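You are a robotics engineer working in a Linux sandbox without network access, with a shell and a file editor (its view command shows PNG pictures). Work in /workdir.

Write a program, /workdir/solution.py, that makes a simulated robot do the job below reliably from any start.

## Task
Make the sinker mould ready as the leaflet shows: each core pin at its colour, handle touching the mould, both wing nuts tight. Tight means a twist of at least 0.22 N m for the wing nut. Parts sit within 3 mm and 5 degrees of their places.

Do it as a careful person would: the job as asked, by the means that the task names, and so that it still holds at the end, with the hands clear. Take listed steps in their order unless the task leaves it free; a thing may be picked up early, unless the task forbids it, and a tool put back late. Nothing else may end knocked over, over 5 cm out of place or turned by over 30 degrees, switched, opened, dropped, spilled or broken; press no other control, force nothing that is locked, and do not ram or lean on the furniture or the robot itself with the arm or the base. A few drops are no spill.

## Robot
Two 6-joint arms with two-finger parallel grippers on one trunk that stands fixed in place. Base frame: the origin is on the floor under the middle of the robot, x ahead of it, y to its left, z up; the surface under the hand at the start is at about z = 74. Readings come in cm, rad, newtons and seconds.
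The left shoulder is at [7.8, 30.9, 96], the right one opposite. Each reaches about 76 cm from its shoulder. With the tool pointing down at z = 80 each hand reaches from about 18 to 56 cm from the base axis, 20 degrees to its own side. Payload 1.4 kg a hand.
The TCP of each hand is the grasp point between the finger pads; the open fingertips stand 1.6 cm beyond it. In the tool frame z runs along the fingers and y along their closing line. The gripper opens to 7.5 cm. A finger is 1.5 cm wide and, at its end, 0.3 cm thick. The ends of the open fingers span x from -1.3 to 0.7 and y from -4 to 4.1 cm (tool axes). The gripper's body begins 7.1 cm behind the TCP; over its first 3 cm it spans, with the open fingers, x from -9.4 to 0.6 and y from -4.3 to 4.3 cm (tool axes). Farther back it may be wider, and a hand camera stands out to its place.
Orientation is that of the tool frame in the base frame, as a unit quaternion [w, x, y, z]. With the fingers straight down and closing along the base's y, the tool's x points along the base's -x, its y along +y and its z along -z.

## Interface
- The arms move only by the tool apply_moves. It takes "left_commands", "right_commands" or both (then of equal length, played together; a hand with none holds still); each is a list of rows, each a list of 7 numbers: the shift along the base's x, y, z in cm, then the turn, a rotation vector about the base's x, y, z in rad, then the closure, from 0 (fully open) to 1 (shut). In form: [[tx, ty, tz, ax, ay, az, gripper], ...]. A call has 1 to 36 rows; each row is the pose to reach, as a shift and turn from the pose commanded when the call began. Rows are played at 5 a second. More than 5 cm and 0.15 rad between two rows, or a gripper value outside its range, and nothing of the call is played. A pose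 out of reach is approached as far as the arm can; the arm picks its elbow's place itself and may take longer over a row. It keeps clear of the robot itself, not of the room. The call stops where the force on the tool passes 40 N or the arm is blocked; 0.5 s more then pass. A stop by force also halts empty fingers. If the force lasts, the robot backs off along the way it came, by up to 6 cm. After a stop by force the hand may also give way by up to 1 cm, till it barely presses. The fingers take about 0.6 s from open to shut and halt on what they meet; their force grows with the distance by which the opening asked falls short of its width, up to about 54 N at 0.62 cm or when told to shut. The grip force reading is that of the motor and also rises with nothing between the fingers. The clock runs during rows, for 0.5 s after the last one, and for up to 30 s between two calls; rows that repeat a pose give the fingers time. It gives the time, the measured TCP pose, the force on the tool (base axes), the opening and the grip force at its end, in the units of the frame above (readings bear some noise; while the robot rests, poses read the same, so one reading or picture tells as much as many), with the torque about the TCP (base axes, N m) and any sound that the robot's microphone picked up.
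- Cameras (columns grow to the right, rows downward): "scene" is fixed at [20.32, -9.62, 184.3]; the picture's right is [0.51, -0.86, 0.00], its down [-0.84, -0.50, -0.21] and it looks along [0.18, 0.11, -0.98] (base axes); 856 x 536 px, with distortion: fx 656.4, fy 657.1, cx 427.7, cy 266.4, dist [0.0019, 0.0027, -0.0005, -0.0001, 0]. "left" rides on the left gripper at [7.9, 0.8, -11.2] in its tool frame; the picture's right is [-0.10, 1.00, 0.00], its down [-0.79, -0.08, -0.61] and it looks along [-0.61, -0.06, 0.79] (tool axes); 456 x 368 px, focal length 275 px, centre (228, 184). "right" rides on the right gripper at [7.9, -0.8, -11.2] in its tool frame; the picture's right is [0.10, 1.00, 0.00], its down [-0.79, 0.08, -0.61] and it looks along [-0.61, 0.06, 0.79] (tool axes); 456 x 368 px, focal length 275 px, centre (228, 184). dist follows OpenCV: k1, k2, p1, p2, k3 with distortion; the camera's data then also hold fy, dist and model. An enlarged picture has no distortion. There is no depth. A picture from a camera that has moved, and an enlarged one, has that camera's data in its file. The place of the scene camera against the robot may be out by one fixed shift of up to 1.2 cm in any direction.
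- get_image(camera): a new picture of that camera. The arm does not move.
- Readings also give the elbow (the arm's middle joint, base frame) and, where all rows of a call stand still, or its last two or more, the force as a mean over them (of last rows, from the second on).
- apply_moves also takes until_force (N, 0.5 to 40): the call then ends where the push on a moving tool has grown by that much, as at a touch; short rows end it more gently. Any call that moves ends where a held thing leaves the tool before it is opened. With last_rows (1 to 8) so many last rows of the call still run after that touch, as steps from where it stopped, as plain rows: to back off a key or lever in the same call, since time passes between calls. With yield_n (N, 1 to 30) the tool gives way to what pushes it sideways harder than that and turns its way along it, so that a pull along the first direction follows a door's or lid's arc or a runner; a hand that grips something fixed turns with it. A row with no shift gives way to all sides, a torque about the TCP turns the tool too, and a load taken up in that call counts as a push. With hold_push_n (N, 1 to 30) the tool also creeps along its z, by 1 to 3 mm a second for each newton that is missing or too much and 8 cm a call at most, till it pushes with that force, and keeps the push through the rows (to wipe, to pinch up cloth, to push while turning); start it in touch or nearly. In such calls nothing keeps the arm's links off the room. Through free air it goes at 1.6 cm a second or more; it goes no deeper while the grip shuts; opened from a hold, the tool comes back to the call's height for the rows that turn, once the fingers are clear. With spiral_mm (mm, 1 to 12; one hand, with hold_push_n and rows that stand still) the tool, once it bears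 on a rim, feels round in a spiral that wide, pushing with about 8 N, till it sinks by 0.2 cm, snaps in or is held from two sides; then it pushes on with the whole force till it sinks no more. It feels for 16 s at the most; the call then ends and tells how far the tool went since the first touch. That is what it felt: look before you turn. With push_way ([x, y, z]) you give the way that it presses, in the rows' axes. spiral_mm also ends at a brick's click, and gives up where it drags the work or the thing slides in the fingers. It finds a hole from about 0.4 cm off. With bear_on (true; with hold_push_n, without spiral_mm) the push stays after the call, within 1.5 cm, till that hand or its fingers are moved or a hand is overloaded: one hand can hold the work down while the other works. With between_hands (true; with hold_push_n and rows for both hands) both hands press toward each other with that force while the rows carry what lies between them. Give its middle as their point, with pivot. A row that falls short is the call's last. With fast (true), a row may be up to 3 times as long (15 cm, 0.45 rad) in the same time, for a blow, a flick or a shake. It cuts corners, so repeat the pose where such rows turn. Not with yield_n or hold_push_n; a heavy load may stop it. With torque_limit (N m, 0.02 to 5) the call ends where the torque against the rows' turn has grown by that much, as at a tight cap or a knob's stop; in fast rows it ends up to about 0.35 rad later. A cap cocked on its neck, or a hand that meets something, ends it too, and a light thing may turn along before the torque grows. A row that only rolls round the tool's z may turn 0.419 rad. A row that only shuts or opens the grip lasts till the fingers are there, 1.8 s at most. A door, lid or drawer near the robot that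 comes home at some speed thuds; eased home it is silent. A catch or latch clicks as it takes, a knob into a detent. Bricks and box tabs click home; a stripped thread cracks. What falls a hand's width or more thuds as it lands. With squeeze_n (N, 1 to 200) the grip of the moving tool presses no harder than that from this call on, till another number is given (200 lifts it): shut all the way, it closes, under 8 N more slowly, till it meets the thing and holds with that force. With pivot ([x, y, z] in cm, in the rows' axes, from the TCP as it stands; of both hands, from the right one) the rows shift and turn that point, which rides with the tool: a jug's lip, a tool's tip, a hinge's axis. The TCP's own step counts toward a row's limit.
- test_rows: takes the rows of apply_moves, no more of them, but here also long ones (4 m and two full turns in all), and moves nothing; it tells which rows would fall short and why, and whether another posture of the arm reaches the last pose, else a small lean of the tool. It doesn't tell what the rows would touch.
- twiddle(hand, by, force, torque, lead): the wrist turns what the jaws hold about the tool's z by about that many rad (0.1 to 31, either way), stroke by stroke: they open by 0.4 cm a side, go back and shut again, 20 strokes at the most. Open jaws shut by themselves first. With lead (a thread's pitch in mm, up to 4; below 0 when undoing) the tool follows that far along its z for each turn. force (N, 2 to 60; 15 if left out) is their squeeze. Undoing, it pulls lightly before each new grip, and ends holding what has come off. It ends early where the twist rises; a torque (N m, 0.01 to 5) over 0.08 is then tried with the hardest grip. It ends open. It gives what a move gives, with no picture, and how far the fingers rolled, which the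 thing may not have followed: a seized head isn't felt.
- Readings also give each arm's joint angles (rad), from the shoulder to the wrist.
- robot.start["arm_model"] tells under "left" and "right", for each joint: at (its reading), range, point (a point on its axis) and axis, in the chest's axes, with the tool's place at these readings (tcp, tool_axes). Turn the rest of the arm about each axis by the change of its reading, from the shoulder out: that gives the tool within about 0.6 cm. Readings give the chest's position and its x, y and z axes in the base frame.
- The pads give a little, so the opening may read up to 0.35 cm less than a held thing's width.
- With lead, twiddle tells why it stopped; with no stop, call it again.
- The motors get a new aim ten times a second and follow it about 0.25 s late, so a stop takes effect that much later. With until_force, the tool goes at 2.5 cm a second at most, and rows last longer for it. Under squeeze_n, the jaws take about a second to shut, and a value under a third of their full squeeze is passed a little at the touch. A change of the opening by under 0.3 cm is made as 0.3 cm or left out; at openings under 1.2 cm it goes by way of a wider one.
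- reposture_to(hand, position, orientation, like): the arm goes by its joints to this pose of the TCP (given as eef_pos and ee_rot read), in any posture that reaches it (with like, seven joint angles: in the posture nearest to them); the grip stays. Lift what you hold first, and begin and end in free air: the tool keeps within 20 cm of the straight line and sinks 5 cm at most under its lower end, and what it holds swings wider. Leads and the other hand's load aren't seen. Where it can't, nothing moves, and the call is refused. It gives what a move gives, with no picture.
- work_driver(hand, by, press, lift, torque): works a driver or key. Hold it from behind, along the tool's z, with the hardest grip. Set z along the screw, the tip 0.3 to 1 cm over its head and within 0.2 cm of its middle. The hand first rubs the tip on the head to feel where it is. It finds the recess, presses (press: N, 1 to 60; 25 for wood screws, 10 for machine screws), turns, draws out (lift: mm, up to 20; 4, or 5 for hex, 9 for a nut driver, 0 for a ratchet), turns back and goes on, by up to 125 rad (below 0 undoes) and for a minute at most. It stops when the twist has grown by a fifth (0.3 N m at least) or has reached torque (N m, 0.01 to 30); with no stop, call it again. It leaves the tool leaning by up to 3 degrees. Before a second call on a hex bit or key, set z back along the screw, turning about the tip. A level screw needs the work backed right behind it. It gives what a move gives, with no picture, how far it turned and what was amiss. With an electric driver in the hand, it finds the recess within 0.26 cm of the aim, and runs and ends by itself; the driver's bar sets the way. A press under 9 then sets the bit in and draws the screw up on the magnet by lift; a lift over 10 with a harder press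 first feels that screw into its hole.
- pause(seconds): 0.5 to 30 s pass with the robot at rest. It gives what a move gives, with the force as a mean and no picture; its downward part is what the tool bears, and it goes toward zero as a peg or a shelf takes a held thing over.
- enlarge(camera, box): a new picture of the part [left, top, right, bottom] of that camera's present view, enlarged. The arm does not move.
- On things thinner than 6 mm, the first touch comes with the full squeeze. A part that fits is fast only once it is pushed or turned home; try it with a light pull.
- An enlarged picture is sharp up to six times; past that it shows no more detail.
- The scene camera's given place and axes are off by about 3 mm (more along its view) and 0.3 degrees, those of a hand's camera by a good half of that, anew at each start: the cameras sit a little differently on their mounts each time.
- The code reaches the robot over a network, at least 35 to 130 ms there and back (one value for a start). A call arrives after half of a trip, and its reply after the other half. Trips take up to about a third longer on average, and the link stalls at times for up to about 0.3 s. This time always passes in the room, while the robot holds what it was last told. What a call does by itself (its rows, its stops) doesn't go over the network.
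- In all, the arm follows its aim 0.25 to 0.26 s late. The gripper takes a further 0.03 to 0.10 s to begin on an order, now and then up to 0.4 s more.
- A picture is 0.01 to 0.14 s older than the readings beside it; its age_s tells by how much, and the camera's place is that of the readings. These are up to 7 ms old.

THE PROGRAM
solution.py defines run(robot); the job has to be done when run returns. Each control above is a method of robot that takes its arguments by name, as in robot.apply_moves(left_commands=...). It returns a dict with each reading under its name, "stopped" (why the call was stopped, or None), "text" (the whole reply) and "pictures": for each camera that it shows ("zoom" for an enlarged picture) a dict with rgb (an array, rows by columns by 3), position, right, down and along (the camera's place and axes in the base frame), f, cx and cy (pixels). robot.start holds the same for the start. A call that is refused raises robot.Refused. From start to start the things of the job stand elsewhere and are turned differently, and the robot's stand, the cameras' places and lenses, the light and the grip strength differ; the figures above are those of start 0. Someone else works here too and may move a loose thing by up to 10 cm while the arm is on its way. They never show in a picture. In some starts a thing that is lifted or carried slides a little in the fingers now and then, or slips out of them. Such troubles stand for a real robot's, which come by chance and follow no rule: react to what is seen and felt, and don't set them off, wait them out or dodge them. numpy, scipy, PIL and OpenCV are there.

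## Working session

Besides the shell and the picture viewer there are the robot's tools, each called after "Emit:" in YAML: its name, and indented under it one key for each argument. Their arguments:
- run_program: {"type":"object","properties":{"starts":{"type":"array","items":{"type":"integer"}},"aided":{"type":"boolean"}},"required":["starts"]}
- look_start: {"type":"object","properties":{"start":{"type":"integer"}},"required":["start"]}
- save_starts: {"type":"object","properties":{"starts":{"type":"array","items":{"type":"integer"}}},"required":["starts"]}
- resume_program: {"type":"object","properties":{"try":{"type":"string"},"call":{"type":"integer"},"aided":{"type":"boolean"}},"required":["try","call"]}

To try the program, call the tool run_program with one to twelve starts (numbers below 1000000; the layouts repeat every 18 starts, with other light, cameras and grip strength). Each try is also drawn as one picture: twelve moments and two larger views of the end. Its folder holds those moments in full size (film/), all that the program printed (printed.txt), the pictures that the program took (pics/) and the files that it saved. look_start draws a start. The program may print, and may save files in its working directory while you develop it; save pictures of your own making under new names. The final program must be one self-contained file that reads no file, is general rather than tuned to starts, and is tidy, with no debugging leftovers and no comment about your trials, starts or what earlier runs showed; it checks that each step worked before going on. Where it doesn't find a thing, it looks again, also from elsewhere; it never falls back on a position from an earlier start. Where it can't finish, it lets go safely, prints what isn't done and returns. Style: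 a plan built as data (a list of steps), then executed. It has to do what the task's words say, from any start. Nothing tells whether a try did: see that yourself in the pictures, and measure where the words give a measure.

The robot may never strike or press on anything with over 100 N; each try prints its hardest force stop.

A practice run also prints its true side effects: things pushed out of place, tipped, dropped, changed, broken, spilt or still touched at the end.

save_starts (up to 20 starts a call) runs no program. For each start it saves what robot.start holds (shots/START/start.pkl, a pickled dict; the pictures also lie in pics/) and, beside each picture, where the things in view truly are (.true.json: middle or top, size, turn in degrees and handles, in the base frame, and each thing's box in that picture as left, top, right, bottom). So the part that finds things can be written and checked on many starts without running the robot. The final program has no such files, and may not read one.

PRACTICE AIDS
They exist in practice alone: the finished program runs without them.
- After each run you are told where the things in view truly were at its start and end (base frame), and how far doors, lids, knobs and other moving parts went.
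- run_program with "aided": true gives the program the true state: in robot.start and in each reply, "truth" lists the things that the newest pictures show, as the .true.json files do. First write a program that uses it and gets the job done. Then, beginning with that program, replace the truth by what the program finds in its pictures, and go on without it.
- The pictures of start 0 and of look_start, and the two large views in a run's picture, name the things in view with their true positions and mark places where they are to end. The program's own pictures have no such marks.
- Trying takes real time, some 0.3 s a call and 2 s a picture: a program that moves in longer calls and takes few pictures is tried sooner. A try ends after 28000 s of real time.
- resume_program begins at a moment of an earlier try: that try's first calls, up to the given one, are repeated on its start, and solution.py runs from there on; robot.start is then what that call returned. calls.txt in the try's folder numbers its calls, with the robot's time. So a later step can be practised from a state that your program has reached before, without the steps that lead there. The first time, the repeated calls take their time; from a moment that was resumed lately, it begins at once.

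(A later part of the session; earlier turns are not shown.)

```bash
cd /workdir/dev; ls; wc -l p*.py; cat build.py
```

```text
L
S
__pycache__
armerr.py
armfit.py
ba.py
build.py
ck.py
common.py
core.py
dbg.py
dv.py
e.py
ed.py
edges0.py
good_042.py
kin0.py
lib0.py
lib1.py
mont.py
nutx.py
p00_head.py
p10_geom.py
p20_arm.py
p30_vision.py
p40_shapes.py
p50_cell.py
p60_find.py
p70_parts.py
p80_work.py
p90_hands.py
p92_nuts.py
p93_slide.py
p95_job.py
pc.py
pl.py
pm.py
r
rect.py
resume.txt
rp.py
st.py
st1.py
t.py
t1.py
t2.py
t20.py
t21.py
t22.py
t23.py
t24.py
t25.py
t26.py
t27.py
t28.py
t29.py
t3.py
t30.py
t31.py
t32.py
t33.py
t4.py
t5.py
t6.py
tops.pkl
tr.py
x1.py
x2.py
x3.py
x4.py
x5.py
x6.py
x7.py
xr.py
xs.py
    17 p00_head.py
    88 p10_geom.py
    57 p20_arm.py
   257 p30_vision.py
   150 p40_shapes.py
   310 p50_cell.py
   221 p60_find.py
   269 p70_parts.py
   401 p80_work.py
   282 p90_hands.py
   110 p92_nuts.py
    91 p93_slide.py
   305 p95_job.py
    12 pc.py
     9 pl.py
    47 pm.py
  2626 total
"build.py [extra dev file]: concatenates the parts into ../solution.py"
import sys,glob
s=''
for f in sorted(glob.glob('/workdir/dev/p[0-9][0-9]_*.py')):
    t=open(f).read()
    if 'p10' in f:t=t[t.index('# ---'):]
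    s+=t.rstrip('\n')+('\n\n' if 'p00' in f else '\n\n\n')
s=s.rstrip('\n')+'\n'
open('/workdir/dev/core.py','w').write(s)
for f in sys.argv[1:]: s+='\n\n'+open(f).read()
open('/workdir/solution.py','w').write(s)
```

```bash
cd /workdir/dev; W=200 N=70 ./L 042_start26 1370 1425; echo ------; W=200 N=70 ./L 042_start30 185 232
```

```text
[1370 1227s] < miss washer None [([11.52, -0.59, 1.6], 0, 211)] 
[1373 1229s] < miss washer None [([11.52, -0.59, 1.6], 0, 211)] 
[1376 1231s] < miss washer None [([11.52, -0.59, 1.6], 0, 211)] 
[1376 1231s] CHECKPOINT before mould in its place
[1389 1248s] SURPRISE slice(48, 51, None) [0.8  0.8  0.07]
[1389 1248s] < drag right mould [11.4 -2.8 -1. ] [ 6.42 -0.39  0.  ] play 0.9 lean 36 -> [49.36  4.82] -80 F [-1.  -0.5  1.8] 
[1394 1252s] < check_fixtures [49.87  4.82] -80.6 [([47.4, 4.7, 77.1], -80.0)] 
[1410 1271s]   ! apply_moves stopped in row 3 (left hand): the force on the tool passed its limit at 40 N (the readings are from after the stop); the commanded pose is now the measured one
[1410 1271s] SURPRISE slice(48, 51, None) [0.8  0.8  0.07]
[1410 1271s] < drag left mould [-11.4  -2.8  -1. ] [ 8.33 -0.5   0.  ] play 0.7 lean 37 -> [53.83  3.74] -95 F [-0.4  0.2  0.5] 
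[1415 1275s] < check_fixtures [54.08  4.87] -95.2 [([51.6, 5.1, 77.1], -95.0)] 
------
[189 259s] < check_fixtures [46.08 -0.17] -90.9 [([44.6, -0.1, 77.1], -91.0)] 
[189 259s] CHECKPOINT before left dowel in its hole
[189 260s] < plan_route dowel [63.1 35.6 77.2] tilt 0 yaw -87 left cost 1.6 lean 30 w 1.0 open 3.4 rel 2.4 goal lean 0 goal lean 30 stop None 
[198 268s] recognise [63.17 35.54 77.21] -> ('dowel', array([63.95, 35.78, 76.61]), 1, 4) cpu 2.5
[198 268s] < refind None 
[198 268s] X pick Trouble('the dowel is not where it was')
[198 268s] left dowel in its hole: the dowel is not where it was
[202 270s] < recover None 
[202 270s] CHECKPOINT before left dowel in its hole
[202 272s] < plan_route dowel [64.  35.8 76.6] tilt 1 yaw 4 left cost 1.8 lean 30 w 1.0 open 3.4 rel 2.4 goal lean 0 goal lean 31 stop None 
[218 283s] recognise [63.22 35.78 77.23] -> ('dowel', array([63.92, 35.79, 76.62]), 0, 4) cpu 2.5
[218 283s] < refind None 
[218 283s] X pick Trouble('the dowel is not where it was')
[218 283s] left dowel in its hole: the dowel is not where it was
[222 286s] < recover None 
[229 291s] < check_fixtures [46.07 -0.17] -90.9 [([44.6, -0.1, 77.1], -91.0)] 
[229 291s] CHECKPOINT before left dowel in its hole
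[229 293s] < plan_route dowel [63.9 35.8 76.6] tilt 0 yaw 4 left cost 1.8 lean 30 w 1.0 open 3.4 rel 2.4 goal lean 0 goal lean 30 stop None 
```

```bash
cd /workdir/dev; cat p00_head.py p10_geom.py p20_arm.py p30_vision.py
```

```text
"""Makes the sinker mould ready as its leaflet shows: dowels, core pins, top, washers, wing nuts.

The hand cameras fit models of the things to their edges. The same fits correct the arms' joint readings, and
friction in the joints is met with short pulses. Lengths are in cm, angles in rad unless marked."""

import contextlib
import copy
import functools
import itertools
import math
from collections import Counter, namedtuple

import cv2
import numpy as np
from scipy.spatial import ConvexHull
from scipy.spatial.transform import Rotation

import math

import cv2
import numpy as np

# ---------------------------------------------------------------- geometry

EX, EY, EZ = np.eye(3)
rad, deg = math.radians, math.degrees


def vec(*a):
    return np.array(a, float)


def norm(v):
    return float(np.linalg.norm(v))


def unit(v):
    v = np.asarray(v, float)
    return v / np.maximum(np.linalg.norm(v, axis=-1, keepdims=True), 1e-12)


def rot(v):
    """Rotation matrix of a rotation vector."""
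    return cv2.Rodrigues(np.asarray(v, float))[0]


def rotvec(R):
    """Rotation vector of a rotation matrix."""
    w = vec(R[2, 1] - R[1, 2], R[0, 2] - R[2, 0], R[1, 0] - R[0, 1]) / 2
    s, c = norm(w), (np.trace(R[:3, :3]) - 1) / 2
    if c < -0.9:
        return cv2.Rodrigues(np.ascontiguousarray(R[:3, :3]))[0].ravel()
    return w * (math.atan2(s, c) / s if s > 1e-12 else 1.0)


def frame(p=(0, 0, 0), R=None):
    T = np.eye(4)
    T[:3, 3] = p
    if R is not None:
        T[:3, :3] = R[:3, :3]
    return T


def inv(T):
    return frame(-T[:3, :3].T @ T[:3, 3], T[:3, :3].T)


def apply(T, P):
    return np.asarray(P, float) @ T[:3, :3].T + T[:3, 3]


def flat(x, y, z, yaw):
    return frame((x, y, z), rot(EZ * yaw))


def yaw_of(T):
    return math.atan2(T[1, 0], T[0, 0])


def tilt_of(T):
    return math.acos(np.clip(T[2, 2], -1, 1))


def wrap(a, period=2 * math.pi):
    return (a + period / 2) % period - period / 2


def shifted(T, by):
    return frame(T[:3, 3] + by, T)


def nudge(T, d):
    """T shifted by d[:3] and turned by d[3:] about its own origin, both in the outer frame's axes."""
    return frame(T[:3, 3] + d[:3], rot(d[3:]) @ T[:3, :3])


def gap(A, B):
    """The nudge that takes B to A."""
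    return np.r_[A[:3, 3] - B[:3, 3], rotvec(A[:3, :3] @ B[:3, :3].T)]


def turn_between(a, b):
    """Smallest rotation that takes direction a to direction b."""
    w = np.cross(a, b)
    return rot(unit(w) * math.atan2(norm(w), float(np.dot(a, b))))
# ---------------------------------------------------------------- arm kinematics

DOWN = np.diag([-1.0, 1.0, -1.0])
SIDE = {'left': 1, 'right': -1}
UPPER, FORE, WRIST, TOOL = 26.4, vec(24.5, 0, 6), 7.4, vec(4.4, 0, 16.63)


def shoulder(hand):
    return vec(6, 30 * SIDE[hand], 96)


def forward(hand, q):
    """Tool frame and the six joint axes (point, direction) for joint angles q."""
    p, R, axes = shoulder(hand), np.eye(3), []
    links = ((vec(0, 0, 0), EZ), (vec(2, 0, 0), EY), (UPPER * EZ, EY), (FORE, EY), (-WRIST * EZ, EX), (vec(0, 0, 0), -EZ))
    for angle, (link, axis) in zip(q, links):
        p = p + R @ link
        axes.append((p, R @ axis))
        R = R @ rot(axis * angle)
    R = R @ DOWN
    return frame(p + R @ TOOL, R), axes


def inverse(hand, T):
    """Joint angles for a tool frame, and the stretch of the arm in cm (51.6 when straight)."""
    W = T[:3, 3] - T[:3, :3] @ TOOL - shoulder(hand)
    swing = math.atan2(W[1], W[0])
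    Q = rot(-EZ * swing) @ T[:3, :3]
    pitch, side = math.atan2(Q[0, 2], -Q[2, 2]), math.asin(np.clip(Q[1, 2], -1, 1))
    r, h = math.hypot(W[0], W[1]) - 2 - WRIST * math.sin(pitch), W[2] + WRIST * math.cos(pitch)
    span, fore = math.hypot(r, h), norm(FORE)
    up = math.atan2(h, r) + math.acos(np.clip((UPPER ** 2 + span ** 2 - fore ** 2) / (2 * UPPER * span), -1, 1))
    rise = math.atan2(h - UPPER * math.sin(up), r - UPPER * math.cos(up)) - math.atan2(FORE[2], FORE[0])
    Q = (rot(-EY * pitch) @ rot(EX * side) @ DOWN).T @ Q
    q2 = math.pi / 2 - up
    return vec(swing, q2, -rise - q2, rise - pitch, side, math.atan2(Q[1, 0], Q[0, 0])), span


def jacobian(hand, q):
    T, axes = forward(hand, q)
    return np.array([np.r_[np.cross(a, T[:3, 3] - p), a] for p, a in axes]).T


def gravity(hand, q, payload):
    """Rough torques of the arm's weight on the joints, in N m."""
    T, axes = forward(hand, q)
    p = [point for point, _ in axes]
    masses = (((p[1] + p[2]) / 2, 1.2, 1), ((p[2] + p[3]) / 2, 1.0, 2), ((p[3] + p[4]) / 2, 0.45, 3), (p[4], 0.35, 4),
              (apply(T, (-4.4, 0, -10)), 0.75, 5), (T[:3, 3], payload, 5))
    moments = [sum(m * (at - point) for at, m, link in masses if link >= j) for j, point in enumerate(p)]
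    return np.array([0.0981 * (m[0] * a[1] - m[1] * a[0]) for m, (_, a) in zip(moments, axes)])


def posed(hand, x, y, z, heading=0.0, lean=0.0, roll=0.0):
    """A tool frame from a place (y counts to the hand's own side) and three angles in degrees."""
    s = SIDE[hand]
    return frame((x, s * y, z), rot(EZ * rad(s * heading)) @ rot(-EY * rad(lean)) @ rot(EZ * rad(s * roll)) @ DOWN)
# ---------------------------------------------------------------- model-based vision

# What an edge looks like from outside to inside, over the channels red, green, blue, yellowness, colourfulness.
ANY, BRIGHT, DARK = np.zeros(5), vec(0.6, 0.6, 0.6, 0, 0), vec(-0.6, -0.6, -0.6, 0, 0)
BRASS, GREY, COLOUR = vec(0, 0, 0, 1, 0), vec(0, 0, 0.5, -1, -0.5), vec(0, 0, 0, 0, 1)


class Solid:
    """A convex piece. With a look, its outline counts as an edge of the shape."""

    def __init__(self, points, look=None):
        self.points, self.look = np.asarray(points, float), look
        self.planes = np.unique(np.round(ConvexHull(self.points).equations, 4), axis=0)
        self.middle = (self.points.max(0) + self.points.min(0)) / 2
        self.radius = np.linalg.norm(self.points - self.middle, axis=1).max()

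    def blocks(self, eye, ray, far, grow):
        """Which of the rays from the eye enter the piece before they are `far` long."""
        to = self.middle - eye
        hit = to @ to - (ray @ to) ** 2 < (self.radius + abs(grow)) ** 2
        if hit.any():
            rate = ray[hit] @ self.planes[:, :3].T
            t = (grow - self.planes[:, 3] - self.planes[:, :3] @ eye) / np.where(abs(rate) < 1e-9, 1e-9, rate)
            enter, leave = np.where(rate < 0, t, -1e9).max(1), np.where(rate >= 0, t, 1e9).min(1)
            hit[hit] = (enter < leave) & (enter < far[hit]) & (leave > 0)
        return hit

    def distance(self, P):
        """A lower bound of the points' distances from the piece, below 0 inside it."""
        return (P @ self.planes[:, :3].T + self.planes[:, 3]).max(-1)


def box(x, y, z, look=None):
    return Solid([(a, b, c) for a in x for b in y for c in z], look)


def turned(profile, at=(0, 0, 0), axis=EZ, look=None, n=32):
    """A body of revolution from (height, radius) pairs."""
    R = turn_between(EZ, axis)
    angles = np.arange(n) * 2 * math.pi / n
    return Solid([at + R @ vec(r * math.cos(a), r * math.sin(a), h) for h, r in profile for a in angles], look)


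def line(a, b, faces, inward=(0, 0, 0), look=ANY, weight=1.0, step=0.3):
    """Edge samples as rows: point, tangent, the normals of two faces, the inward side, look, weight."""
    a, b = np.array(a, float), np.array(b, float)
    n = max(2, round(norm(b - a) / step))
    return [np.r_[a + (b - a) * (i + 0.5) / n, unit(b - a), faces[0], faces[-1], inward, look, weight] for i in range(n)]


def ring(middle, r, look=ANY, weight=1.0, n=20, normal=EZ, long=None):
    rows = []
    for a in (np.arange(n) + 0.5) * 2 * math.pi / n:
        c, s = math.cos(a), math.sin(a)
        if long is None or abs(c) > 0.5:
            out, along = vec(r * c, (long or r) * s, 0), vec(-r * s, (long or r) * c, 0)
            rows.append(np.r_[middle + out, unit(along), normal, normal, -out, look, weight])
    return rows


class Shape:
    """A rigid thing: convex pieces, and edges marked on them."""

    def __init__(self, solids, marks=()):
        self.solids, self.marks = solids, np.array(marks).reshape(-1, 21)
        self.points = np.vstack([s.points for s in solids])
        self.radius = np.linalg.norm(self.points, axis=1).max()

    def blocks(self, T, eye, P, grow):
        ray = (P - eye) @ T[:3, :3]
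        far, eye = np.linalg.norm(ray, axis=1), apply(inv(T), eye)
        return np.any([s.blocks(eye, ray / far[:, None], far - 0.05, grow) for s in self.solids], axis=0)

    def distances(self, T, P, limit=2.0):
        """The points' distances from the shape, up to a limit."""
        P, result = apply(inv(T), P), np.full(len(P), limit)
        for s in self.solids:
            near = ((P - s.middle) ** 2).sum(1) < (s.radius + limit) ** 2
            if near.any():
                result[near] = np.minimum(result[near], s.distance(P[near]))
        return result


class View:
    """A picture, with the camera's frame in whatever frame the fit is made."""

    def __init__(self, picture, camera):
        self.rgb, self.f, self.centre = picture['rgb'], picture['f'], vec(picture['cx'], picture['cy'])
        self.camera = camera
        self.size = vec(*self.rgb.shape[1::-1])
        c = cv2.GaussianBlur(self.rgb.astype(np.float32), (0, 0), 0.8)
        r, g, b = cv2.split(c)
        wood = float(np.clip(np.median((g[::8, ::8] + 1) / (b[::8, ::8] + 1)), 1.3, 2.0))
        self.channels = [r, g, b, 1.5 * (g - wood * b), np.maximum(np.maximum(r, g), b) - np.minimum(np.minimum(r, g), b)]

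    def moved(self, camera):
        other = copy.copy(self)
        other.camera = camera
        return other

    def project(self, P):
        X = apply(inv(self.camera), P)
        return self.centre + self.f * X[..., :2] / np.maximum(X[..., 2:], 0.1)

    def ray(self, pixel):
        pixel = np.asarray(pixel, float)
        return np.concatenate([(pixel - self.centre) / self.f, np.ones(pixel.shape[:-1] + (1,))], -1) @ self.camera[:3, :3].T

    def on_level(self, pixel, z):
        ray, eye = self.ray(pixel), self.camera[:3, 3]
        return eye + ray * (z - eye[2]) / np.minimum(ray[..., 2:], -1e-3)

    def inside(self, pixel, margin=3):
        return ((pixel > margin) & (pixel < self.size - margin)).all(-1)

    def feature(self, look):
        return sum(float(w) * c for w, c in zip(look, self.channels))

    def sample(self, pixel):
        """The channels at an array (a, b, 2) of picture points."""
        at = (pixel - 0.5).astype(np.float32)
        return np.stack([cv2.remap(c, at, None, cv2.INTER_LINEAR, borderMode=cv2.BORDER_REPLICATE) for c in self.channels], -1)


def outline(view, solid, T, spacing=4.0):
    """Points on a convex piece's outline, with the picture's inward normals there."""
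    u = view.project(apply(T, solid.points))
    hull = cv2.convexHull(u.astype(np.float32), returnPoints=False).ravel()
    hull = np.r_[hull, hull[0]]
    side = np.diff(u[hull], axis=0)
    run = np.r_[0, np.cumsum(np.linalg.norm(side, axis=1) + 1e-9)]
    count = int(np.clip(run[-1] / spacing, 12, 140))
    s = (np.arange(count) + 0.5) * run[-1] / count
    i = np.searchsorted(run, s) - 1
    t = ((s - run[i]) / (run[i + 1] - run[i]))[:, None]
    return solid.points[hull[i]] * (1 - t) + solid.points[hull[i + 1]] * t, unit(side[i])[:, ::-1] * (-1, 1)


def edges(view, shape, T, others=()):
    """The shape's edge points that show: in its own frame, with picture normals, looks and weights."""
    eye = view.camera[:3, 3]
    own_eye = apply(inv(T), eye)
    found = [np.zeros((0, 11))]
    if len(shape.marks):
        M = shape.marks
        back = unit(own_eye - M[:, :3])
        M = M[np.maximum((back * M[:, 6:9]).sum(1), (back * M[:, 9:12]).sum(1)) > 0.12]
        M = M[~shape.blocks(T, eye, apply(T, M[:, :3]), -0.06)]
        u, along, inward = (view.project(apply(T, M[:, :3] + 0.01 * d)) for d in (0, M[:, 3:6], M[:, 12:15]))
        n = unit(along - u)[:, ::-1] * (1, -1)
        found.append(np.c_[M[:, :3], n * np.where((n * (inward - u)).sum(1) < 0, -1, 1)[:, None], M[:, 15:]])
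    for solid in shape.solids:
        if solid.look is not None:
            P, n = outline(view, solid, T)
            free = np.ones(len(P), bool)
            for other in shape.solids:
                if other is not solid:
                    far = np.linalg.norm(P - own_eye, axis=1) + (1e3 if other.look is solid.look else 0.05)
                    free &= ~other.blocks(own_eye, unit(P - own_eye), far, 0.02)
            found.append(np.c_[P, n, np.tile(solid.look, (len(P), 1)), np.ones(len(P))][free])
    E = np.vstack(found)
    E = E[view.inside(view.project(apply(T, E[:, :3])))]
    for other, frame_of_other in others:
        E = E[~other.blocks(frame_of_other, eye, apply(T, E[:, :3]), 0.07)]
    return E


def contrast(slope, look):
    """How strongly the slopes (point, step, channel) show edges of the points' looks."""
    signed = np.maximum((slope * look[:, None]).sum(-1), 0)
    return np.where(look.any(1)[:, None], signed, np.linalg.norm(slope[..., :3], axis=-1))


def seek(view, u, n, look, reach):
    """For each edge point, the offset along its normal to the best edge within reach, and that edge's strength."""
    step = max(0.5, reach / 12)
    k = np.arange(-reach - 2 * step, reach + 2.01 * step, step)
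    along = n[:, ::-1] * (1, -1)
    profile = sum(view.sample(u[:, None] + k[None, :, None] * n[:, None] + j * along[:, None]) for j in (-1.5, 0, 1.5)) / 3
    m = contrast(profile[:, 2:] - profile[:, :-2], look) / math.sqrt(2 * step)
    k = k[2:-2]
    a, b, c = m[:, :-2], m[:, 1:-1], m[:, 2:]
    score = (b > a) * (b >= c) * b * np.exp(-0.5 * (k / (0.7 * reach)) ** 2)
    best = np.arange(len(u)), score.argmax(1)
    a, b, c = a[best], b[best], c[best]
    return k[best[1]] + step * np.clip(0.5 * (a - c) / np.minimum(a - 2 * b + c, -1e-6), -0.5, 0.5), b * (score[best] > 0)


def motion(view, T, E):
    """How far each edge point moves along its normal, in pixels, for a nudge of T."""
    P = apply(T, E[:, :3])
    X = apply(inv(view.camera), P)
    g = np.c_[E[:, 3:5], -(E[:, 3:5] * X[:, :2]).sum(1) / X[:, 2]] * (view.f / X[:, 2:]) @ view.camera[:3, :3].T
    return np.c_[g, np.cross(P - T[:3, 3], g)]


Fit = namedtuple('Fit', 'T quality count information pull')


def fit(views, shape, T, spread, others=(), reaches=(8, 5, 3, 2, 2), start=None, bloom=0.01):
    """Fits the shape's pose to the views. spread is the covariance of the nudge from T that is thought likely,
    and bloom the pixels by which the shape may look too large or too small all round.

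    quality is the share of the edge points that found an edge where they belong; information and pull are the
    normal equations of the pictures alone, for a nudge of the fitted pose."""
    prior, expected = np.linalg.inv(spread), T
    T = T if start is None else start
    for reach in reaches:
        seen = []
        for view in views:
            E = edges(view, shape, T, others)
            if len(E):
                u = view.project(apply(T, E[:, :3]))
                offset, strength = seek(view, u, E[:, 3:5], E[:, 5:10], reach)
                seen.append((view, E, u + offset[:, None] * E[:, 3:5], strength))
        if not seen:
            return Fit(expected, 0.0, 0, np.zeros((6, 6)), np.zeros(6))
        strength = np.concatenate([s[3] for s in seen])
        weight = np.concatenate([s[1][:, 10] for s in seen])
        outward = np.concatenate([((m - view.project(T[:3, 3])) * E[:, 3:5]).sum(1) for view, E, m, _ in seen])
        outward = outward / max(abs(outward).max(), 1)
        for _ in range(4):
            r = np.concatenate([((m - view.project(apply(T, E[:, :3]))) * E[:, 3:5]).sum(1) for view, E, m, _ in seen])
            J = np.vstack([motion(view, T, E) for view, E, _, _ in seen])
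            w = weight * np.minimum(strength / 12, 1) / (1 + (r / (0.35 * reach)) ** 2) ** 2 * min(1, 150 / len(r))
            K = np.c_[J, bloom * np.ones(len(r)), 10 * bloom * outward, r]
            N = K.T @ (K * w[:, None])
            N = N - N[:, 6:8] @ np.linalg.solve(N[6:8, 6:8] + np.eye(2), N[6:8])
            H, g = N[:6, :6], N[:6, 8]
            step = np.linalg.solve(H + prior, g + prior @ gap(expected, T))
            T, g = nudge(T, step), g - H @ step
    good = (abs(r) < 0.5 * reaches[-1]) & (strength > 4)
    return Fit(T, float(weight @ good / weight.sum()), int(good.sum()), H, g)


def spread_of(shift, turn, R=np.eye(3)):
    """Covariance of a nudge from its standard deviations (cm, degrees) along the axes R."""
    S = np.zeros((6, 6))
    S[:3, :3] = R[:3, :3] @ np.diag(np.ones(3) * np.square(shift)) @ R[:3, :3].T
    S[3:, 3:] = R[:3, :3] @ np.diag(np.ones(3) * np.square(np.radians(turn))) @ R[:3, :3].T
    return S


def slide(view, shape, T, reach, others=(), step=1.0):
    """The pose, shifted across the view by up to reach pixels, at which the shape's edges match best, and a score."""
    E = edges(view, shape, T, others)
    if len(E) < 8:
        return T, 0.0
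    E = E[np.linspace(0, len(E) - 1, min(len(E), 120)).astype(int)]
    u = view.project(apply(T, E[:, :3]))
    k = np.arange(-reach, reach + 0.01, step)
    grid = np.stack(np.meshgrid(k, k), -1).reshape(-1, 2)
    at, across = u[:, None] + grid, E[:, None, 3:5] * max(1.0, 0.75 * step)
    score = E[:, 10] @ np.minimum(contrast(view.sample(at + across) - view.sample(at - across), E[:, 5:10]), 30) / E[:, 10].sum()
    best = (score * (1 - 0.1 * (grid ** 2).sum(1) / reach ** 2)).argmax()
    depth = apply(inv(view.camera), apply(T, E[:, :3]))[:, 2].mean()
    return nudge(T, np.r_[view.camera[:3, :2] @ grid[best] * depth / view.f, 0, 0, 0]), float(score[best])
```

```bash
cd /workdir/dev; cat p40_shapes.py p50_cell.py
```

```text
# ---------------------------------------------------------------- the things (cm)
# Boards and mould: x along the length to the robot's right, y away from the robot, z up.

TABLE, BOARD, BLOCK = 74.0, 1.2, 3.0
GROOVES = (np.arange(6) - 2.5) * 3.0
HOLES = {side: vec(-9.8 * s, 1.6, 0) for side, s in SIDE.items()}
STUDS = {side: vec(-11.4 * s, -0.6, 0) for side, s in SIDE.items()}
STUD_TOP, TOP_THICK, WASHER_THICK = 3.3, 1.4, 0.4
SHAFTS = {'red': 0.115, 'yellow': 0.16, 'blue': 0.21}
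ORANGE = vec(0.7, -0.2, -0.7, 0, 0)
SHEET = rot(EX * rad(58)) @ EY


def label_place(i):
    return vec(GROOVES[i], -6.8, -2.18)


def make_mould():
    """The origin is the middle of the block's upper face."""
    solids = [box((-12.8, 12.8), (-2.8, 2.8), (-2.2, 0)), box((-14, 14), (-7.8, 3.4), (-BLOCK, -2.2)),
              box((-8.97, 8.97), (-5.19, -4.21), (-2.2, -0.83))]
    marks = line((-13.7, -7.75, -2.33), (13.7, -7.75, -2.33), [EZ], weight=0.3)
    marks += line((-12.7, -2.8, -2.18), (12.7, -2.8, -2.18), [-EY], weight=0.3)
    for y in (-5.19, -4.21):
        marks += line((-8.9, y, -0.83), (8.9, y, -0.83), [EZ], weight=0.3, step=0.45)
    for side, s in (('left', -1), ('right', 1)):
        solids.append(turned([(0, 0.4), (STUD_TOP - 0.2, 0.4), (STUD_TOP, 0.29)], STUDS[side], n=16))
        marks += line((12.8 * s, -2.8, 0), (12.8 * s, 2.8, 0), [EZ, s * EX], -s * EX, BRIGHT, step=0.2)
        marks += line((12.8 * s, -2.8, -0.1), (12.8 * s, -2.8, -2.1), [-EY, s * EX])
        marks += line((14 * s, -7.4, -2.33), (14 * s, 2.9, -2.33), [EZ], weight=0.3)
        marks += ring(HOLES[side], 0.516, DARK, n=24) + ring(STUDS[side] + STUD_TOP * EZ, 0.29, weight=0.5, n=16)
        for a, b in zip([-12.8, *(GROOVES + 0.5)], [*(GROOVES - 0.5), 12.8]):
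            marks += line((a, 2.8 * s, 0), (b, 2.8 * s, 0), [EZ, s * EY], -s * EY, BRIGHT, step=0.25)
        for i in range(6):
            at = label_place(i)
            marks += line(at + (1.28 * s, -0.5, 0), at + (1.28 * s, 0.5, 0), [EZ], -s * EX, COLOUR, step=0.2)
            marks += line(at + (-1, 0.745 * s, 0), at + (1, 0.745 * s, 0), [EZ], -s * EY, COLOUR, step=0.25)
    return Shape(solids, marks)


def make_top():
    """The origin is the middle of the lower face."""
    h, marks = TOP_THICK, line((-12.8, -2.8, 0), (12.8, -2.8, 0), [-EY], weight=0.5)
    for side, s in (('left', -1), ('right', 1)):
        marks += line((12.8 * s, -2.8, h), (12.8 * s, 2.8, h), [EZ, s * EX], step=0.2)
        marks += line((12.8 * s, -2.8, 0), (12.8 * s, 2.8, 0), [s * EX], weight=0.5)
        marks += line((-12.8, 2.8 * s, h), (12.8, 2.8 * s, h), [EZ, s * EY])
        marks += line((12.8 * s, -2.8, 0.1), (12.8 * s, -2.8, h - 0.1), [-EY, s * EX], step=0.2)
        marks += ring(HOLES[side] + h * EZ, 0.537) + ring(STUDS[side] + h * EZ, 0.467)
        marks += line((9 * s, -2.8, 0.68), (9 * s, -2.8, 1.1), [-EY], -s * EX, ORANGE, step=0.1)
        marks += line((-8.8, -2.8, 0.89 + 0.31 * s), (8.8, -2.8, 0.89 + 0.31 * s), [-EY], -s * EZ, ORANGE)
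    for x in GROOVES:
        marks += ring(vec(x, 0, h), 0.67, weight=0.5)
    return Shape([box((-12.8, 12.8), (-2.8, 2.8), (0, h))], marks)


def make_board(x, y, free):
    """A board whose edges show up to y = free."""
    marks = []
    for s in (-1, 1):
        marks += line((x * s, -y, 1.12), (x * s, free, 1.12), [EZ], -s * EX, BRIGHT, step=0.3)
        if s * y <= free:
            marks += line((-x, y * s, 1.12), (x, y * s, 1.12), [EZ], -s * EY, BRIGHT, step=0.4)
    return [box((-x, x), (-y, y), (0, BOARD))], marks


SLOTS = [frame(((i - 2.5) * 3.6, -2.9, 2.85), turn_between(EZ, EY)) for i in range(6)]
HOLDERS = [vec(x, 7.2, BOARD) for x in (-4, 4)]
WASHER_PEGS = [vec(x, -4.5, 2.1) for x in (-10, -5)]
TOP_REST = frame((0, 4.5, 2.2))


def make_pin_board():
    solids, marks = make_board(12, 9.5, 9.5)
    for y0, y1, z, slot in ((0.9, 1.5, 3.0, 0.3), (-5.72, -5.12, 2.5, 0.85)):
        for i in range(7):
            a, b = max(-10.8, (i - 3.5) * 3.6 + slot), min(10.8, (i - 2.5) * 3.6 - slot)
            solids.append(box((a, b), (y0, y1), (BOARD, z)))
            marks += line((a, y0, z), (b, y0, z), [EZ], weight=0.5) + line((a, y1, z), (b, y1, z), [EZ], weight=0.5)
    for at in HOLDERS:
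        solids.append(turned([(0, 1.1), (0.78, 1.1)], at, n=16))
        marks += ring(at + 0.78 * EZ, 1.09, weight=0.5) + ring(at + 0.78 * EZ, 0.555)
    return Shape(solids, marks)


def make_clamp_board():
    solids, marks = make_board(13.5, 8.5, 3)
    solids += [turned([(BOARD, 0.35), (top, 0.35)], vec(x, -4.5, 0), n=8) for x, top in ((-10, 2.4), (-5, 2.4), (2, 1.95), (9.5, 1.95))]
    solids += [box((x - 0.5, x + 0.5), (1.0, 8.0), (BOARD, 2.2)) for x in (-6, 6)]
    return Shape(solids, marks)


def make_leaflet():
    """The origin is the middle of the lower edge of the sheet, which leans back."""
    face, marks = unit(np.cross(EX, SHEET)), line((-21, 0, 0.1), (21, 0, 0.1), [-EY, EZ], SHEET, BRIGHT, step=0.6)
    for s in (-1, 1):
        marks += line(21 * s * EX, 21 * s * EX + 20 * SHEET, [face], -s * EX, BRIGHT, step=0.6)
    return Shape([Solid([x * EX + corner for x in (-21, 21) for corner in (0 * EY, 19 * EY, 29.7 * SHEET)])], marks)


def make_pin(r):
    """The origin is the handle's shoulder, and z runs along the shaft."""
    return Shape([turned([(-3.1, 0.47), (-2.8, 0.72), (-0.2, 0.72), (0, 0.52)], look=COLOUR, n=24),
                  turned([(0, r), (6.0, r), (6.3, 0.7 * r)], look=GREY, n=12)])


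def make_nut():
    """The origin is the middle of the lower face, and x runs along the wings."""
    wing = [(0.7, 0.25), (1.14, 0.25), (1.96, 1.04), (2.06, 1.27), (1.95, 1.72), (1.76, 1.9), (1.53, 1.88), (0.7, 1.1)]
    hub = turned([(0, 0.8), (0.04, 0.83), (1.04, 0.83), (1.08, 0.8)], look=BRASS)
    wings = [Solid([(s * x, y, z) for x, z in wing for y in (-0.16, 0.16)], BRASS) for s in (-1, 1)]
    return Shape([hub] + wings, ring(1.08 * EZ, 0.43, n=24) + ring(0 * EZ, 0.46, n=24, normal=-EZ))


FINGER = np.array([(1.6, -0.62, 0.275), (-1.14, -2.65, 0.75), (-5.5, -4.7, 2.5), (-7.1, -5.6, 2.6)])  # z, back edge, thickness
FINGER_FRONT = 0.61


@functools.lru_cache(64)
def make_gripper(width):
    """Fingers and body in the tool frame."""
    solids = [box((-9.4, 0.6), (-6.5, 6.5), (-13, -6.4))]
    for s in (-1, 1):
        cuts = [[(x, s * (width / 2 + y), z) for x in (back, FINGER_FRONT) for y in (0, thick)] for z, back, thick in FINGER]
        solids += [Solid(cuts[0] + cuts[1], DARK), Solid(cuts[1] + cuts[2], DARK), Solid(cuts[2] + cuts[3])]
    return Shape(solids)


@functools.lru_cache(64)
def gripper_skin(width):
    """Points all over the hand, its camera and wrist, each with the extra room that it wants."""
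    points = []
    for z in np.r_[np.arange(1.6, -1.2, -0.25), np.arange(-1.5, -7, -0.6)]:
        back, thick = (np.interp(-z, -FINGER[:, 0], FINGER[:, i]) for i in (1, 2))
        for x in np.linspace(back, FINGER_FRONT, int((FINGER_FRONT - back) / (0.25 if z > -1.2 else 0.6)) + 2):
            points += [(x, s * (width / 2 + y), z, 0) for s in (-1, 1) for y in (0, thick)]
    for xs, ys, zs in (((-9.4, 0.6), (-5.5, 5.5), (-10, -7.1)), ((6.6, 9.2), (-2, 2), (-12.7, -9.9)), ((-9, 0), (-4, 4), (-26, -14))):
        points += [(x, y, z, 0.5) for x in np.linspace(*xs, 6) for y in np.linspace(*ys, 6) for z in zs]
    return np.array(points)


MOULD, TOP, PIN_BOARD, CLAMP_BOARD, NUT = make_mould(), make_top(), make_pin_board(), make_clamp_board(), make_nut()
LEAFLET = make_leaflet()
LABELS, STRIPE = Shape([box((-9, 9), (-7.6, -6), (-2.2, -2.18))]), Shape([box((-9, 9), (-2.82, -2.8), (0.55, 1.25))])
CLOSED_MOULD = Shape(MOULD.solids + TOP.solids, np.vstack([MOULD.marks, TOP.marks]))
PINS = {colour: make_pin(r) for colour, r in SHAFTS.items()}
DOWEL = Shape([turned([(-1.4, 0.41), (-1.17, 0.5), (1.17, 0.5), (1.4, 0.41)], look=BRASS)],
              ring(1.4 * EZ, 0.41, weight=0.7) + ring(-1.4 * EZ, 0.41, weight=0.7, normal=-EZ))
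WASHER = Shape([turned([(-0.2, 1.04), (-0.14, 1.1), (0.14, 1.1), (0.2, 1.04)])],
               [row for s in (-1, 1) for r, z, n in ((0.44, 0.2, 28), (1.07, 0.17, 64)) for row in ring(s * z * EZ, r, n=n, normal=s * EZ)])
# ---------------------------------------------------------------- arms and their calibration

LOWEST = np.radians([-100, -60, -70, -130, -80, -114])
HIGHEST = np.radians([100, 100, 80, -8, 80, 114])
SPARE = rad(3.5)
STIFFNESS = vec(80, 80, 80, 10, 10, 10)
FRICTION = np.radians([0.9, 1.75, 1.0, 0.72, 0.85, 0.68])
PULSE_GAIN = vec(1.0, 0.9, 0.65, 0.62, 0.65, 0.61)
PULSE_SCATTER = np.radians([0.08, 0.15, 0.2, 0.12, 0.07, 0.08])
BACKLASH = np.radians([0.15, 0.04, 0, 0.08, 0.15, 0.18])
SAG = np.radians([0, 0.07, 0.2, 0.4, 0, 0])
WANDER = rad(0.06)
JAWS, HEAVY = 7.5, 0.2


class Trouble(Exception):
    """A step did not come off."""


class Stopped(Trouble):
    """The robot ended a move early."""


class Belief:
    """A Kalman filter over the errors of both arms and the places of the fixtures."""

    def __init__(self):
        self.x, self.P = np.zeros(0), np.zeros((0, 0))

    def add(self, values, sigma):
        n = len(self.x)
        self.x, self.P = np.r_[self.x, values], np.pad(self.P, (0, len(values)))
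        self.P[n:, n:] = np.diag(np.square(sigma))
        return slice(n, len(self.x))

    def fade(self, part, keep, sigma):
        self.x[part] *= keep
        self.P[part] *= keep
        self.P[:, part] *= keep
        self.loosen(part, sigma * math.sqrt(1 - keep ** 2))

    def loosen(self, part, sigma):
        self.P[part, part] += np.eye(part.stop - part.start) * np.square(sigma)

    def update(self, model, fitted):
        """model() gives where a thing should appear and how that moves with the state; fitted is where it did."""
        soften = np.linalg.inv(np.eye(6) + fitted.information @ spread_of(0.012, 0.04))
        H, pull, before = soften @ fitted.information, soften @ fitted.pull, self.x.copy()
        for _ in range(3):
            T, A = model()
            gain = self.P @ A.T @ np.linalg.inv(np.eye(6) + H @ A @ self.P @ A.T)
            self.x = before + gain @ (H @ (gap(fitted.T, T) + A @ (self.x - before)) + pull)
        P = self.P - gain @ H @ A @ self.P
        self.P = (P + P.T) / 2


def carried(offset):
    """Takes the nudge of a frame to that of a frame fixed to it at this offset."""
    A = np.eye(6)
    A[:3, 3:] = np.cross(np.eye(3), offset).T
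    return A


def turned_by(R):
    return np.kron(np.eye(2), R[:3, :3])


class Arm:
    def __init__(self, robot, belief, hand):
        self.robot, self.belief, self.hand = robot, belief, hand
        self.offset = belief.add(np.zeros(6), np.full(6, rad(2.2)))
        self.sag = belief.add(SAG, 0.4 * SAG + 1e-6)
        self.local = belief.add(np.zeros(6), np.full(6, WANDER))
        self.mount = belief.add(np.zeros(6), [0.18] * 3 + [rad(0.3)] * 3)
        self.closure, self.payload, self.slack = 0.0, 0.0, np.zeros(6)
        self.threshold, self.drag = np.array([FRICTION, FRICTION]), 0.7 * np.array([FRICTION, FRICTION])
        self.q = self.aim = None
        self.read(robot.start)
        picture = robot.start['pictures'][hand]
        U, _, V = np.linalg.svd(np.array([picture['right'], picture['down'], picture['along']]).T)
        self.lens = inv(forward(hand, self.q)[0]) @ frame(picture['position'], U @ V)

    # What the readings say.

    def read(self, reply):
        hand, s = self.hand, SIDE[self.hand]
        j, (w, x, y, z) = reply[hand + '_joint angles'], reply[hand + '_ee_rot']
        q = vec(-s * j[0], j[1], j[3] - math.pi / 2, j[4] - math.pi / 2, s * (j[5] - math.pi / 2), -s * j[6])
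        T = frame(reply[hand + '_eef_pos'], Rotation.from_quat([x, y, z, w]).as_matrix())
        J, weight = jacobian(hand, q), 1 / np.repeat([0.005, 0.0008], 3) ** 2
        q = q + np.linalg.solve(J.T @ (J * weight[:, None]) + np.eye(6) / 0.0004 ** 2, J.T @ (weight * gap(T, forward(hand, q)[0])))
        if self.q is not None:
            step = q - self.q
            self.slack = np.clip(self.slack - step, -BACKLASH, BACKLASH)
            self.belief.fade(self.local, math.exp(-math.sqrt(norm(step) / 0.2)), WANDER)
            self.belief.loosen(self.offset, rad(0.02) * math.sqrt(norm(step)))
        self.q, self.width, self.load = q, reply[hand + '_gripper_width'], gravity(hand, q, self.payload)
        self.force, self.torque, self.reply = vec(*reply[hand + '_force']), vec(*reply[hand + '_wrist_torque']), reply
        return reply

    def error(self, load=None):
        x = self.belief.x
        return x[self.offset] + x[self.sag] * (self.load if load is None else load) + x[self.local]

    def tool(self):
        """Where the tool truly is."""
        return forward(self.hand, self.q + self.error() + self.slack)[0]

    def joints_for(self, T):
        """The joint readings at which the tool truly is at T."""
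        q = inverse(self.hand, T)[0]
        return q - self.error(gravity(self.hand, q, self.payload))

    def eye(self):
        """The camera in the tool frame."""
        return nudge(self.lens, self.belief.x[self.mount])

    def camera(self):
        return self.tool() @ self.eye()

    def camera_slope(self):
        """The camera's frame, and its nudge for a change of the belief."""
        tool, A = self.tool(), np.zeros((6, len(self.belief.x)))
        camera = tool @ self.eye()
        J = carried(camera[:3, 3] - tool[:3, 3]) @ jacobian(self.hand, self.q + self.error())
        A[:, self.offset], A[:, self.sag], A[:, self.local], A[:, self.mount] = J, J * self.load, J, turned_by(tool)
        return camera, A

    # Pictures.

    def picture(self):
        self.wide = View(self.robot.get_image(camera=self.hand)['pictures'][self.hand], self.camera())
        return self.wide

    def zoom(self, at, size):
        """An enlarged picture that spans size cm round a point."""
        view = self.wide.moved(self.camera())
        half = view.size * np.clip(size * view.f / norm(at - view.camera[:3, 3]) / view.size[1], 1 / 6, 0.8) / 2
        middle = np.clip(view.project(at), half, view.size - half)
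        reply = self.robot.enlarge(camera=self.hand, box=[int(round(v)) for v in (*(middle - half), *(middle + half))])
        return View(reply['pictures']['zoom'], self.camera())

    def gripper(self):
        return make_gripper(round(self.width, 2)), self.tool()

    def check_mount(self, view):
        """Corrects the camera's place on the hand from where the fingers show."""
        shape, eye = self.gripper()[0], self.eye()
        view = view.moved(eye)

        def model():
            A = np.zeros((6, len(self.belief.x)))
            A[:, self.mount] = -carried(-eye[:3, 3])
            return eye @ inv(self.eye()), A

        A = model()[1]
        fitted = fit([view], shape, np.eye(4), A @ self.belief.P @ A.T + spread_of(0.02, 0.05), start=slide(view, shape, np.eye(4), 8)[0])
        if fitted.quality > 0.6:
            self.belief.update(model, fitted._replace(information=fitted.information / 4, pull=fitted.pull / 4))

    # Motion.

    def offset_for(self, force, torque=(0, 0, 0), q=None):
        """How far the joints are aimed past their places for the tool to exert a force (N) and a torque (N m)."""
        return jacobian(self.hand, self.q if q is None else q).T @ np.r_[np.asarray(force) / 100, torque] / STIFFNESS

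    def holding(self, q):
        """The aim that leaves the joints at rest at q."""
        return q + self.offset_for(EZ * 9.81 * self.payload, q=q) if self.payload else q

    def order(self, control, **arguments):
        try:
            return self.read(control(**arguments))
        except self.robot.Refused as refusal:
            raise Trouble('the robot refused a move: %s' % refusal) from None

    def resync(self):
        """Sets the robot's commanded pose, which can't be read, to a known one. The hand must be in free air."""
        aim = np.clip(self.holding(self.q), LOWEST, HIGHEST)
        T = forward(self.hand, aim)[0]
        x, y, z, w = Rotation.from_matrix(T[:3, :3]).as_quat()
        self.order(self.robot.reposture_to, hand=self.hand, position=T[:3, 3].tolist(), orientation=[w, x, y, z])
        self.aim = aim

    def aim_here(self):
        """Takes the strain off the joints."""
        self.play([self.holding(self.q)])

    def spaced(self, path, shift, turn):
        """The joint angles that follow the path's first, with more put between where a step is longer than so."""
        steps = []
        for a, b in zip(path, path[1:]):
            way = gap(forward(self.hand, b)[0], forward(self.hand, a)[0])
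            n = int(max(norm(way[:3]) / shift, norm(way[3:]) / turn, abs(b - a).max() / turn)) + 1
            steps += [a + (b - a) * (i + 1) / n for i in range(n)]
        return steps

    def play(self, aims, **options):
        """Plays joint aims as rows. After a stop the commanded pose is taken to be where the arm is."""
        aims = np.clip(aims, LOWEST - SPARE, HIGHEST + SPARE)
        aims = self.spaced([self.aim, *aims], *((4.5, 0.14) if options else (14, 0.42)))
        for first in range(0, len(aims), 36):
            origin, part = forward(self.hand, self.aim)[0], aims[first:first + 36]
            rows = [[*gap(forward(self.hand, aim)[0], origin).tolist(), float(self.closure)] for aim in part]
            reply = self.order(self.robot.apply_moves, **{self.hand + '_commands': rows}, fast=not options, **options)
            self.aim = self.q if reply['stopped'] else part[-1]
            if reply['stopped']:
                raise Stopped(reply['stopped'])
            if 'out of reach' in reply['text']:
                self.resync()
                raise Stopped('the %s arm fell short of its pose' % self.hand)

    def follow(self, path, free=True, **options):
        """Goes through joint angles, leading each joint by its friction, which it learns while it is free."""
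        aims, last = [], self.q
        for q in path:
            pace = np.clip((q - last) / rad(0.25), -1, 1)
            way = (pace > 0).astype(int)
            aims.append(self.holding(q) + pace * self.drag[way, range(6)])
            last = q
        self.play(aims + [aims[-1]] * 2 + [self.holding(last)], **options)
        if free:
            self.drag[way, range(6)] += 0.3 * pace * np.clip(last - self.q, -rad(0.6), rad(0.6))
            self.drag = np.clip(self.drag, 0, 1.5 * FRICTION)

    def line_to(self, T, pace=1.2, free=True):
        """A straight move of the tool."""
        start = self.tool()
        way = gap(T, start)
        n = int(max(norm(way[:3]) / pace, norm(way[3:]) / (0.05 * pace))) + 1
        self.follow([self.joints_for(nudge(start, way * (i + 1) / n)) for i in range(n)], free)

    def swing_to(self, *frames):
        """A move by the joints through these tool frames, slower with a heavy thing."""
        pace = 0.5 if self.payload > HEAVY else 1.0
        path = [self.q] + self.spaced([self.q] + [self.joints_for(T) for T in frames], 3.5 * pace, 0.13 * pace)
        self.follow(path[1:-1] + [0.3 * path[-2] + 0.7 * path[-1], path[-1]])

    def pulse(self, step):
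        """Makes the joints slip by small steps, and learns how much of a push that takes."""
        before, moving, way = self.q, abs(step) > 1e-6, (step > 0).astype(int)
        push = np.sign(step) * (self.threshold[way, range(6)] + np.minimum(abs(step) / PULSE_GAIN, abs(step) + rad(0.8)))
        self.play([self.holding(before) + push * moving] * 2 + [self.holding(before + step)])
        short = np.clip((step - (self.q - before)) * np.sign(step), -rad(0.4), rad(0.4))
        self.threshold[way, range(6)] += 0.35 * short * moving
        self.threshold = np.clip(self.threshold, 0.45 * FRICTION, 1.6 * FRICTION)

    def descent(self, point):
        """The way a point of the tool goes when the shoulder alone lowers the arm."""
        tool, axes = forward(self.hand, self.q + self.error())
        return unit(np.cross(axes[1][1], apply(tool, point) - axes[1][0]))

    def settle(self, T, point=(0, 0, 0), across=0.1, along=0.2, turn=1.5, way=EZ, tries=8):
        """Pulses till a point of the tool is where T puts it, within tolerances across and along a way (cm) and in
        its turn (degrees). Tells how many pulses that took."""
        scale = np.diag(1 / np.r_[across, across, along, np.ones(3) * np.radians(turn)])
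        scale[:3, :3] = scale[:3, :3] @ turn_between(way, EZ * np.sign(way[2]))
        for attempt in range(tries + 1):
            tool = self.tool()
            miss = scale @ np.r_[apply(T, point) - apply(tool, point), gap(T, tool)[3:]]
            if max(norm(miss[:2]), abs(miss[2:]).max()) < 1 or attempt == tries:
                return attempt
            J = scale @ carried(tool[:3, :3] @ vec(*point)) @ jacobian(self.hand, self.q + self.error())
            size, options = (J ** 2).sum(0), []
            for use in itertools.product((0, 1), repeat=6):
                K = J * use
                step = np.linalg.solve(K.T @ K + np.diag(0.002 * size + 100), K.T @ miss)
                scatter = size @ (use * (PULSE_SCATTER + 0.1 * abs(step)) ** 2)
                options.append((norm(miss - K @ step) ** 2 + scatter + 1e3 * (not any(use)), step))
            step = min(options, key=lambda option: option[0])[1]
            self.pulse(step + (np.sign(step) * BACKLASH + self.slack) * (abs(step) > 1e-6))

    def feel(self, force, sweep=0.0):
        """Bears down lightly (N), while the wrist wiggles round by up to sweep degrees."""
        base, push = self.holding(self.q), self.offset_for(-EZ * force)
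        aims = [base + push * t + vec(0, self.drag[1, 1], 0, 0, 0, 0) for t in (0.3, 0.6, 1, 1)]
        for k in range(30 if sweep else 0):
            way = vec(0, 0, 0, math.cos(k * math.pi / 3), math.sin(k * math.pi / 3), 0)
            swing = way * rad(sweep) * min(1, k / 12) + np.clip(3 * way, -1, 1) * self.drag.mean(0)
            aims.append(aims[3] + swing * min(1, (30 - k) / 14))
        self.play(aims + [aims[3]] * 2)

    def haul(self, way):
        """A level move against an unknown load, with a force that grows for as long as the tool lags."""
        start, ahead, force, gone = self.tool(), unit(way), 0.0, 0.0
        for _ in range(int(norm(way)) + 12):
            if gone > norm(way) - 0.4 or force > 28:
                break
            goal = min(gone + 1.2, norm(way))
            q = self.joints_for(shifted(start, goal * ahead))
            aim = q + self.offset_for(force * ahead, q=q) + np.clip((q - self.q) / rad(0.25), -1, 1) * self.drag.mean(0)
            self.play([self.aim + (aim - self.aim) * t for t in (0.35, 0.7, 1, 1)])
            gone = ahead @ gap(self.tool(), start)[:3]
            force += 3 * (goal - gone)
        self.play([(self.aim + self.q) / 2, self.q])

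    def push(self, force, torque=(0, 0, 0)):
        """Builds up a force (N) and a torque (N m) with the tool."""
        base, push = self.holding(self.q), self.offset_for(force, torque)
        base = base + np.sign(push) * self.drag.mean(0) * (abs(push) > rad(0.1))
        self.play([base + push * t for t in (0.2, 0.4, 0.6, 0.8, 1, 1, 1)])

    def rock(self, sway):
        """Adds a force (N) to and fro to that which the tool exerts, to ease what friction holds."""
        base = self.aim
        self.play([base + self.offset_for(sway * way) for way in (0.5, 1, 1, -1, -1) + (1, 1, -1, -1) * 4] + [base] * 2)

    def grip(self, width):
        self.closure = float(np.clip(1 - width / JAWS, 0, 1))
        self.play([self.aim] * 3)
```

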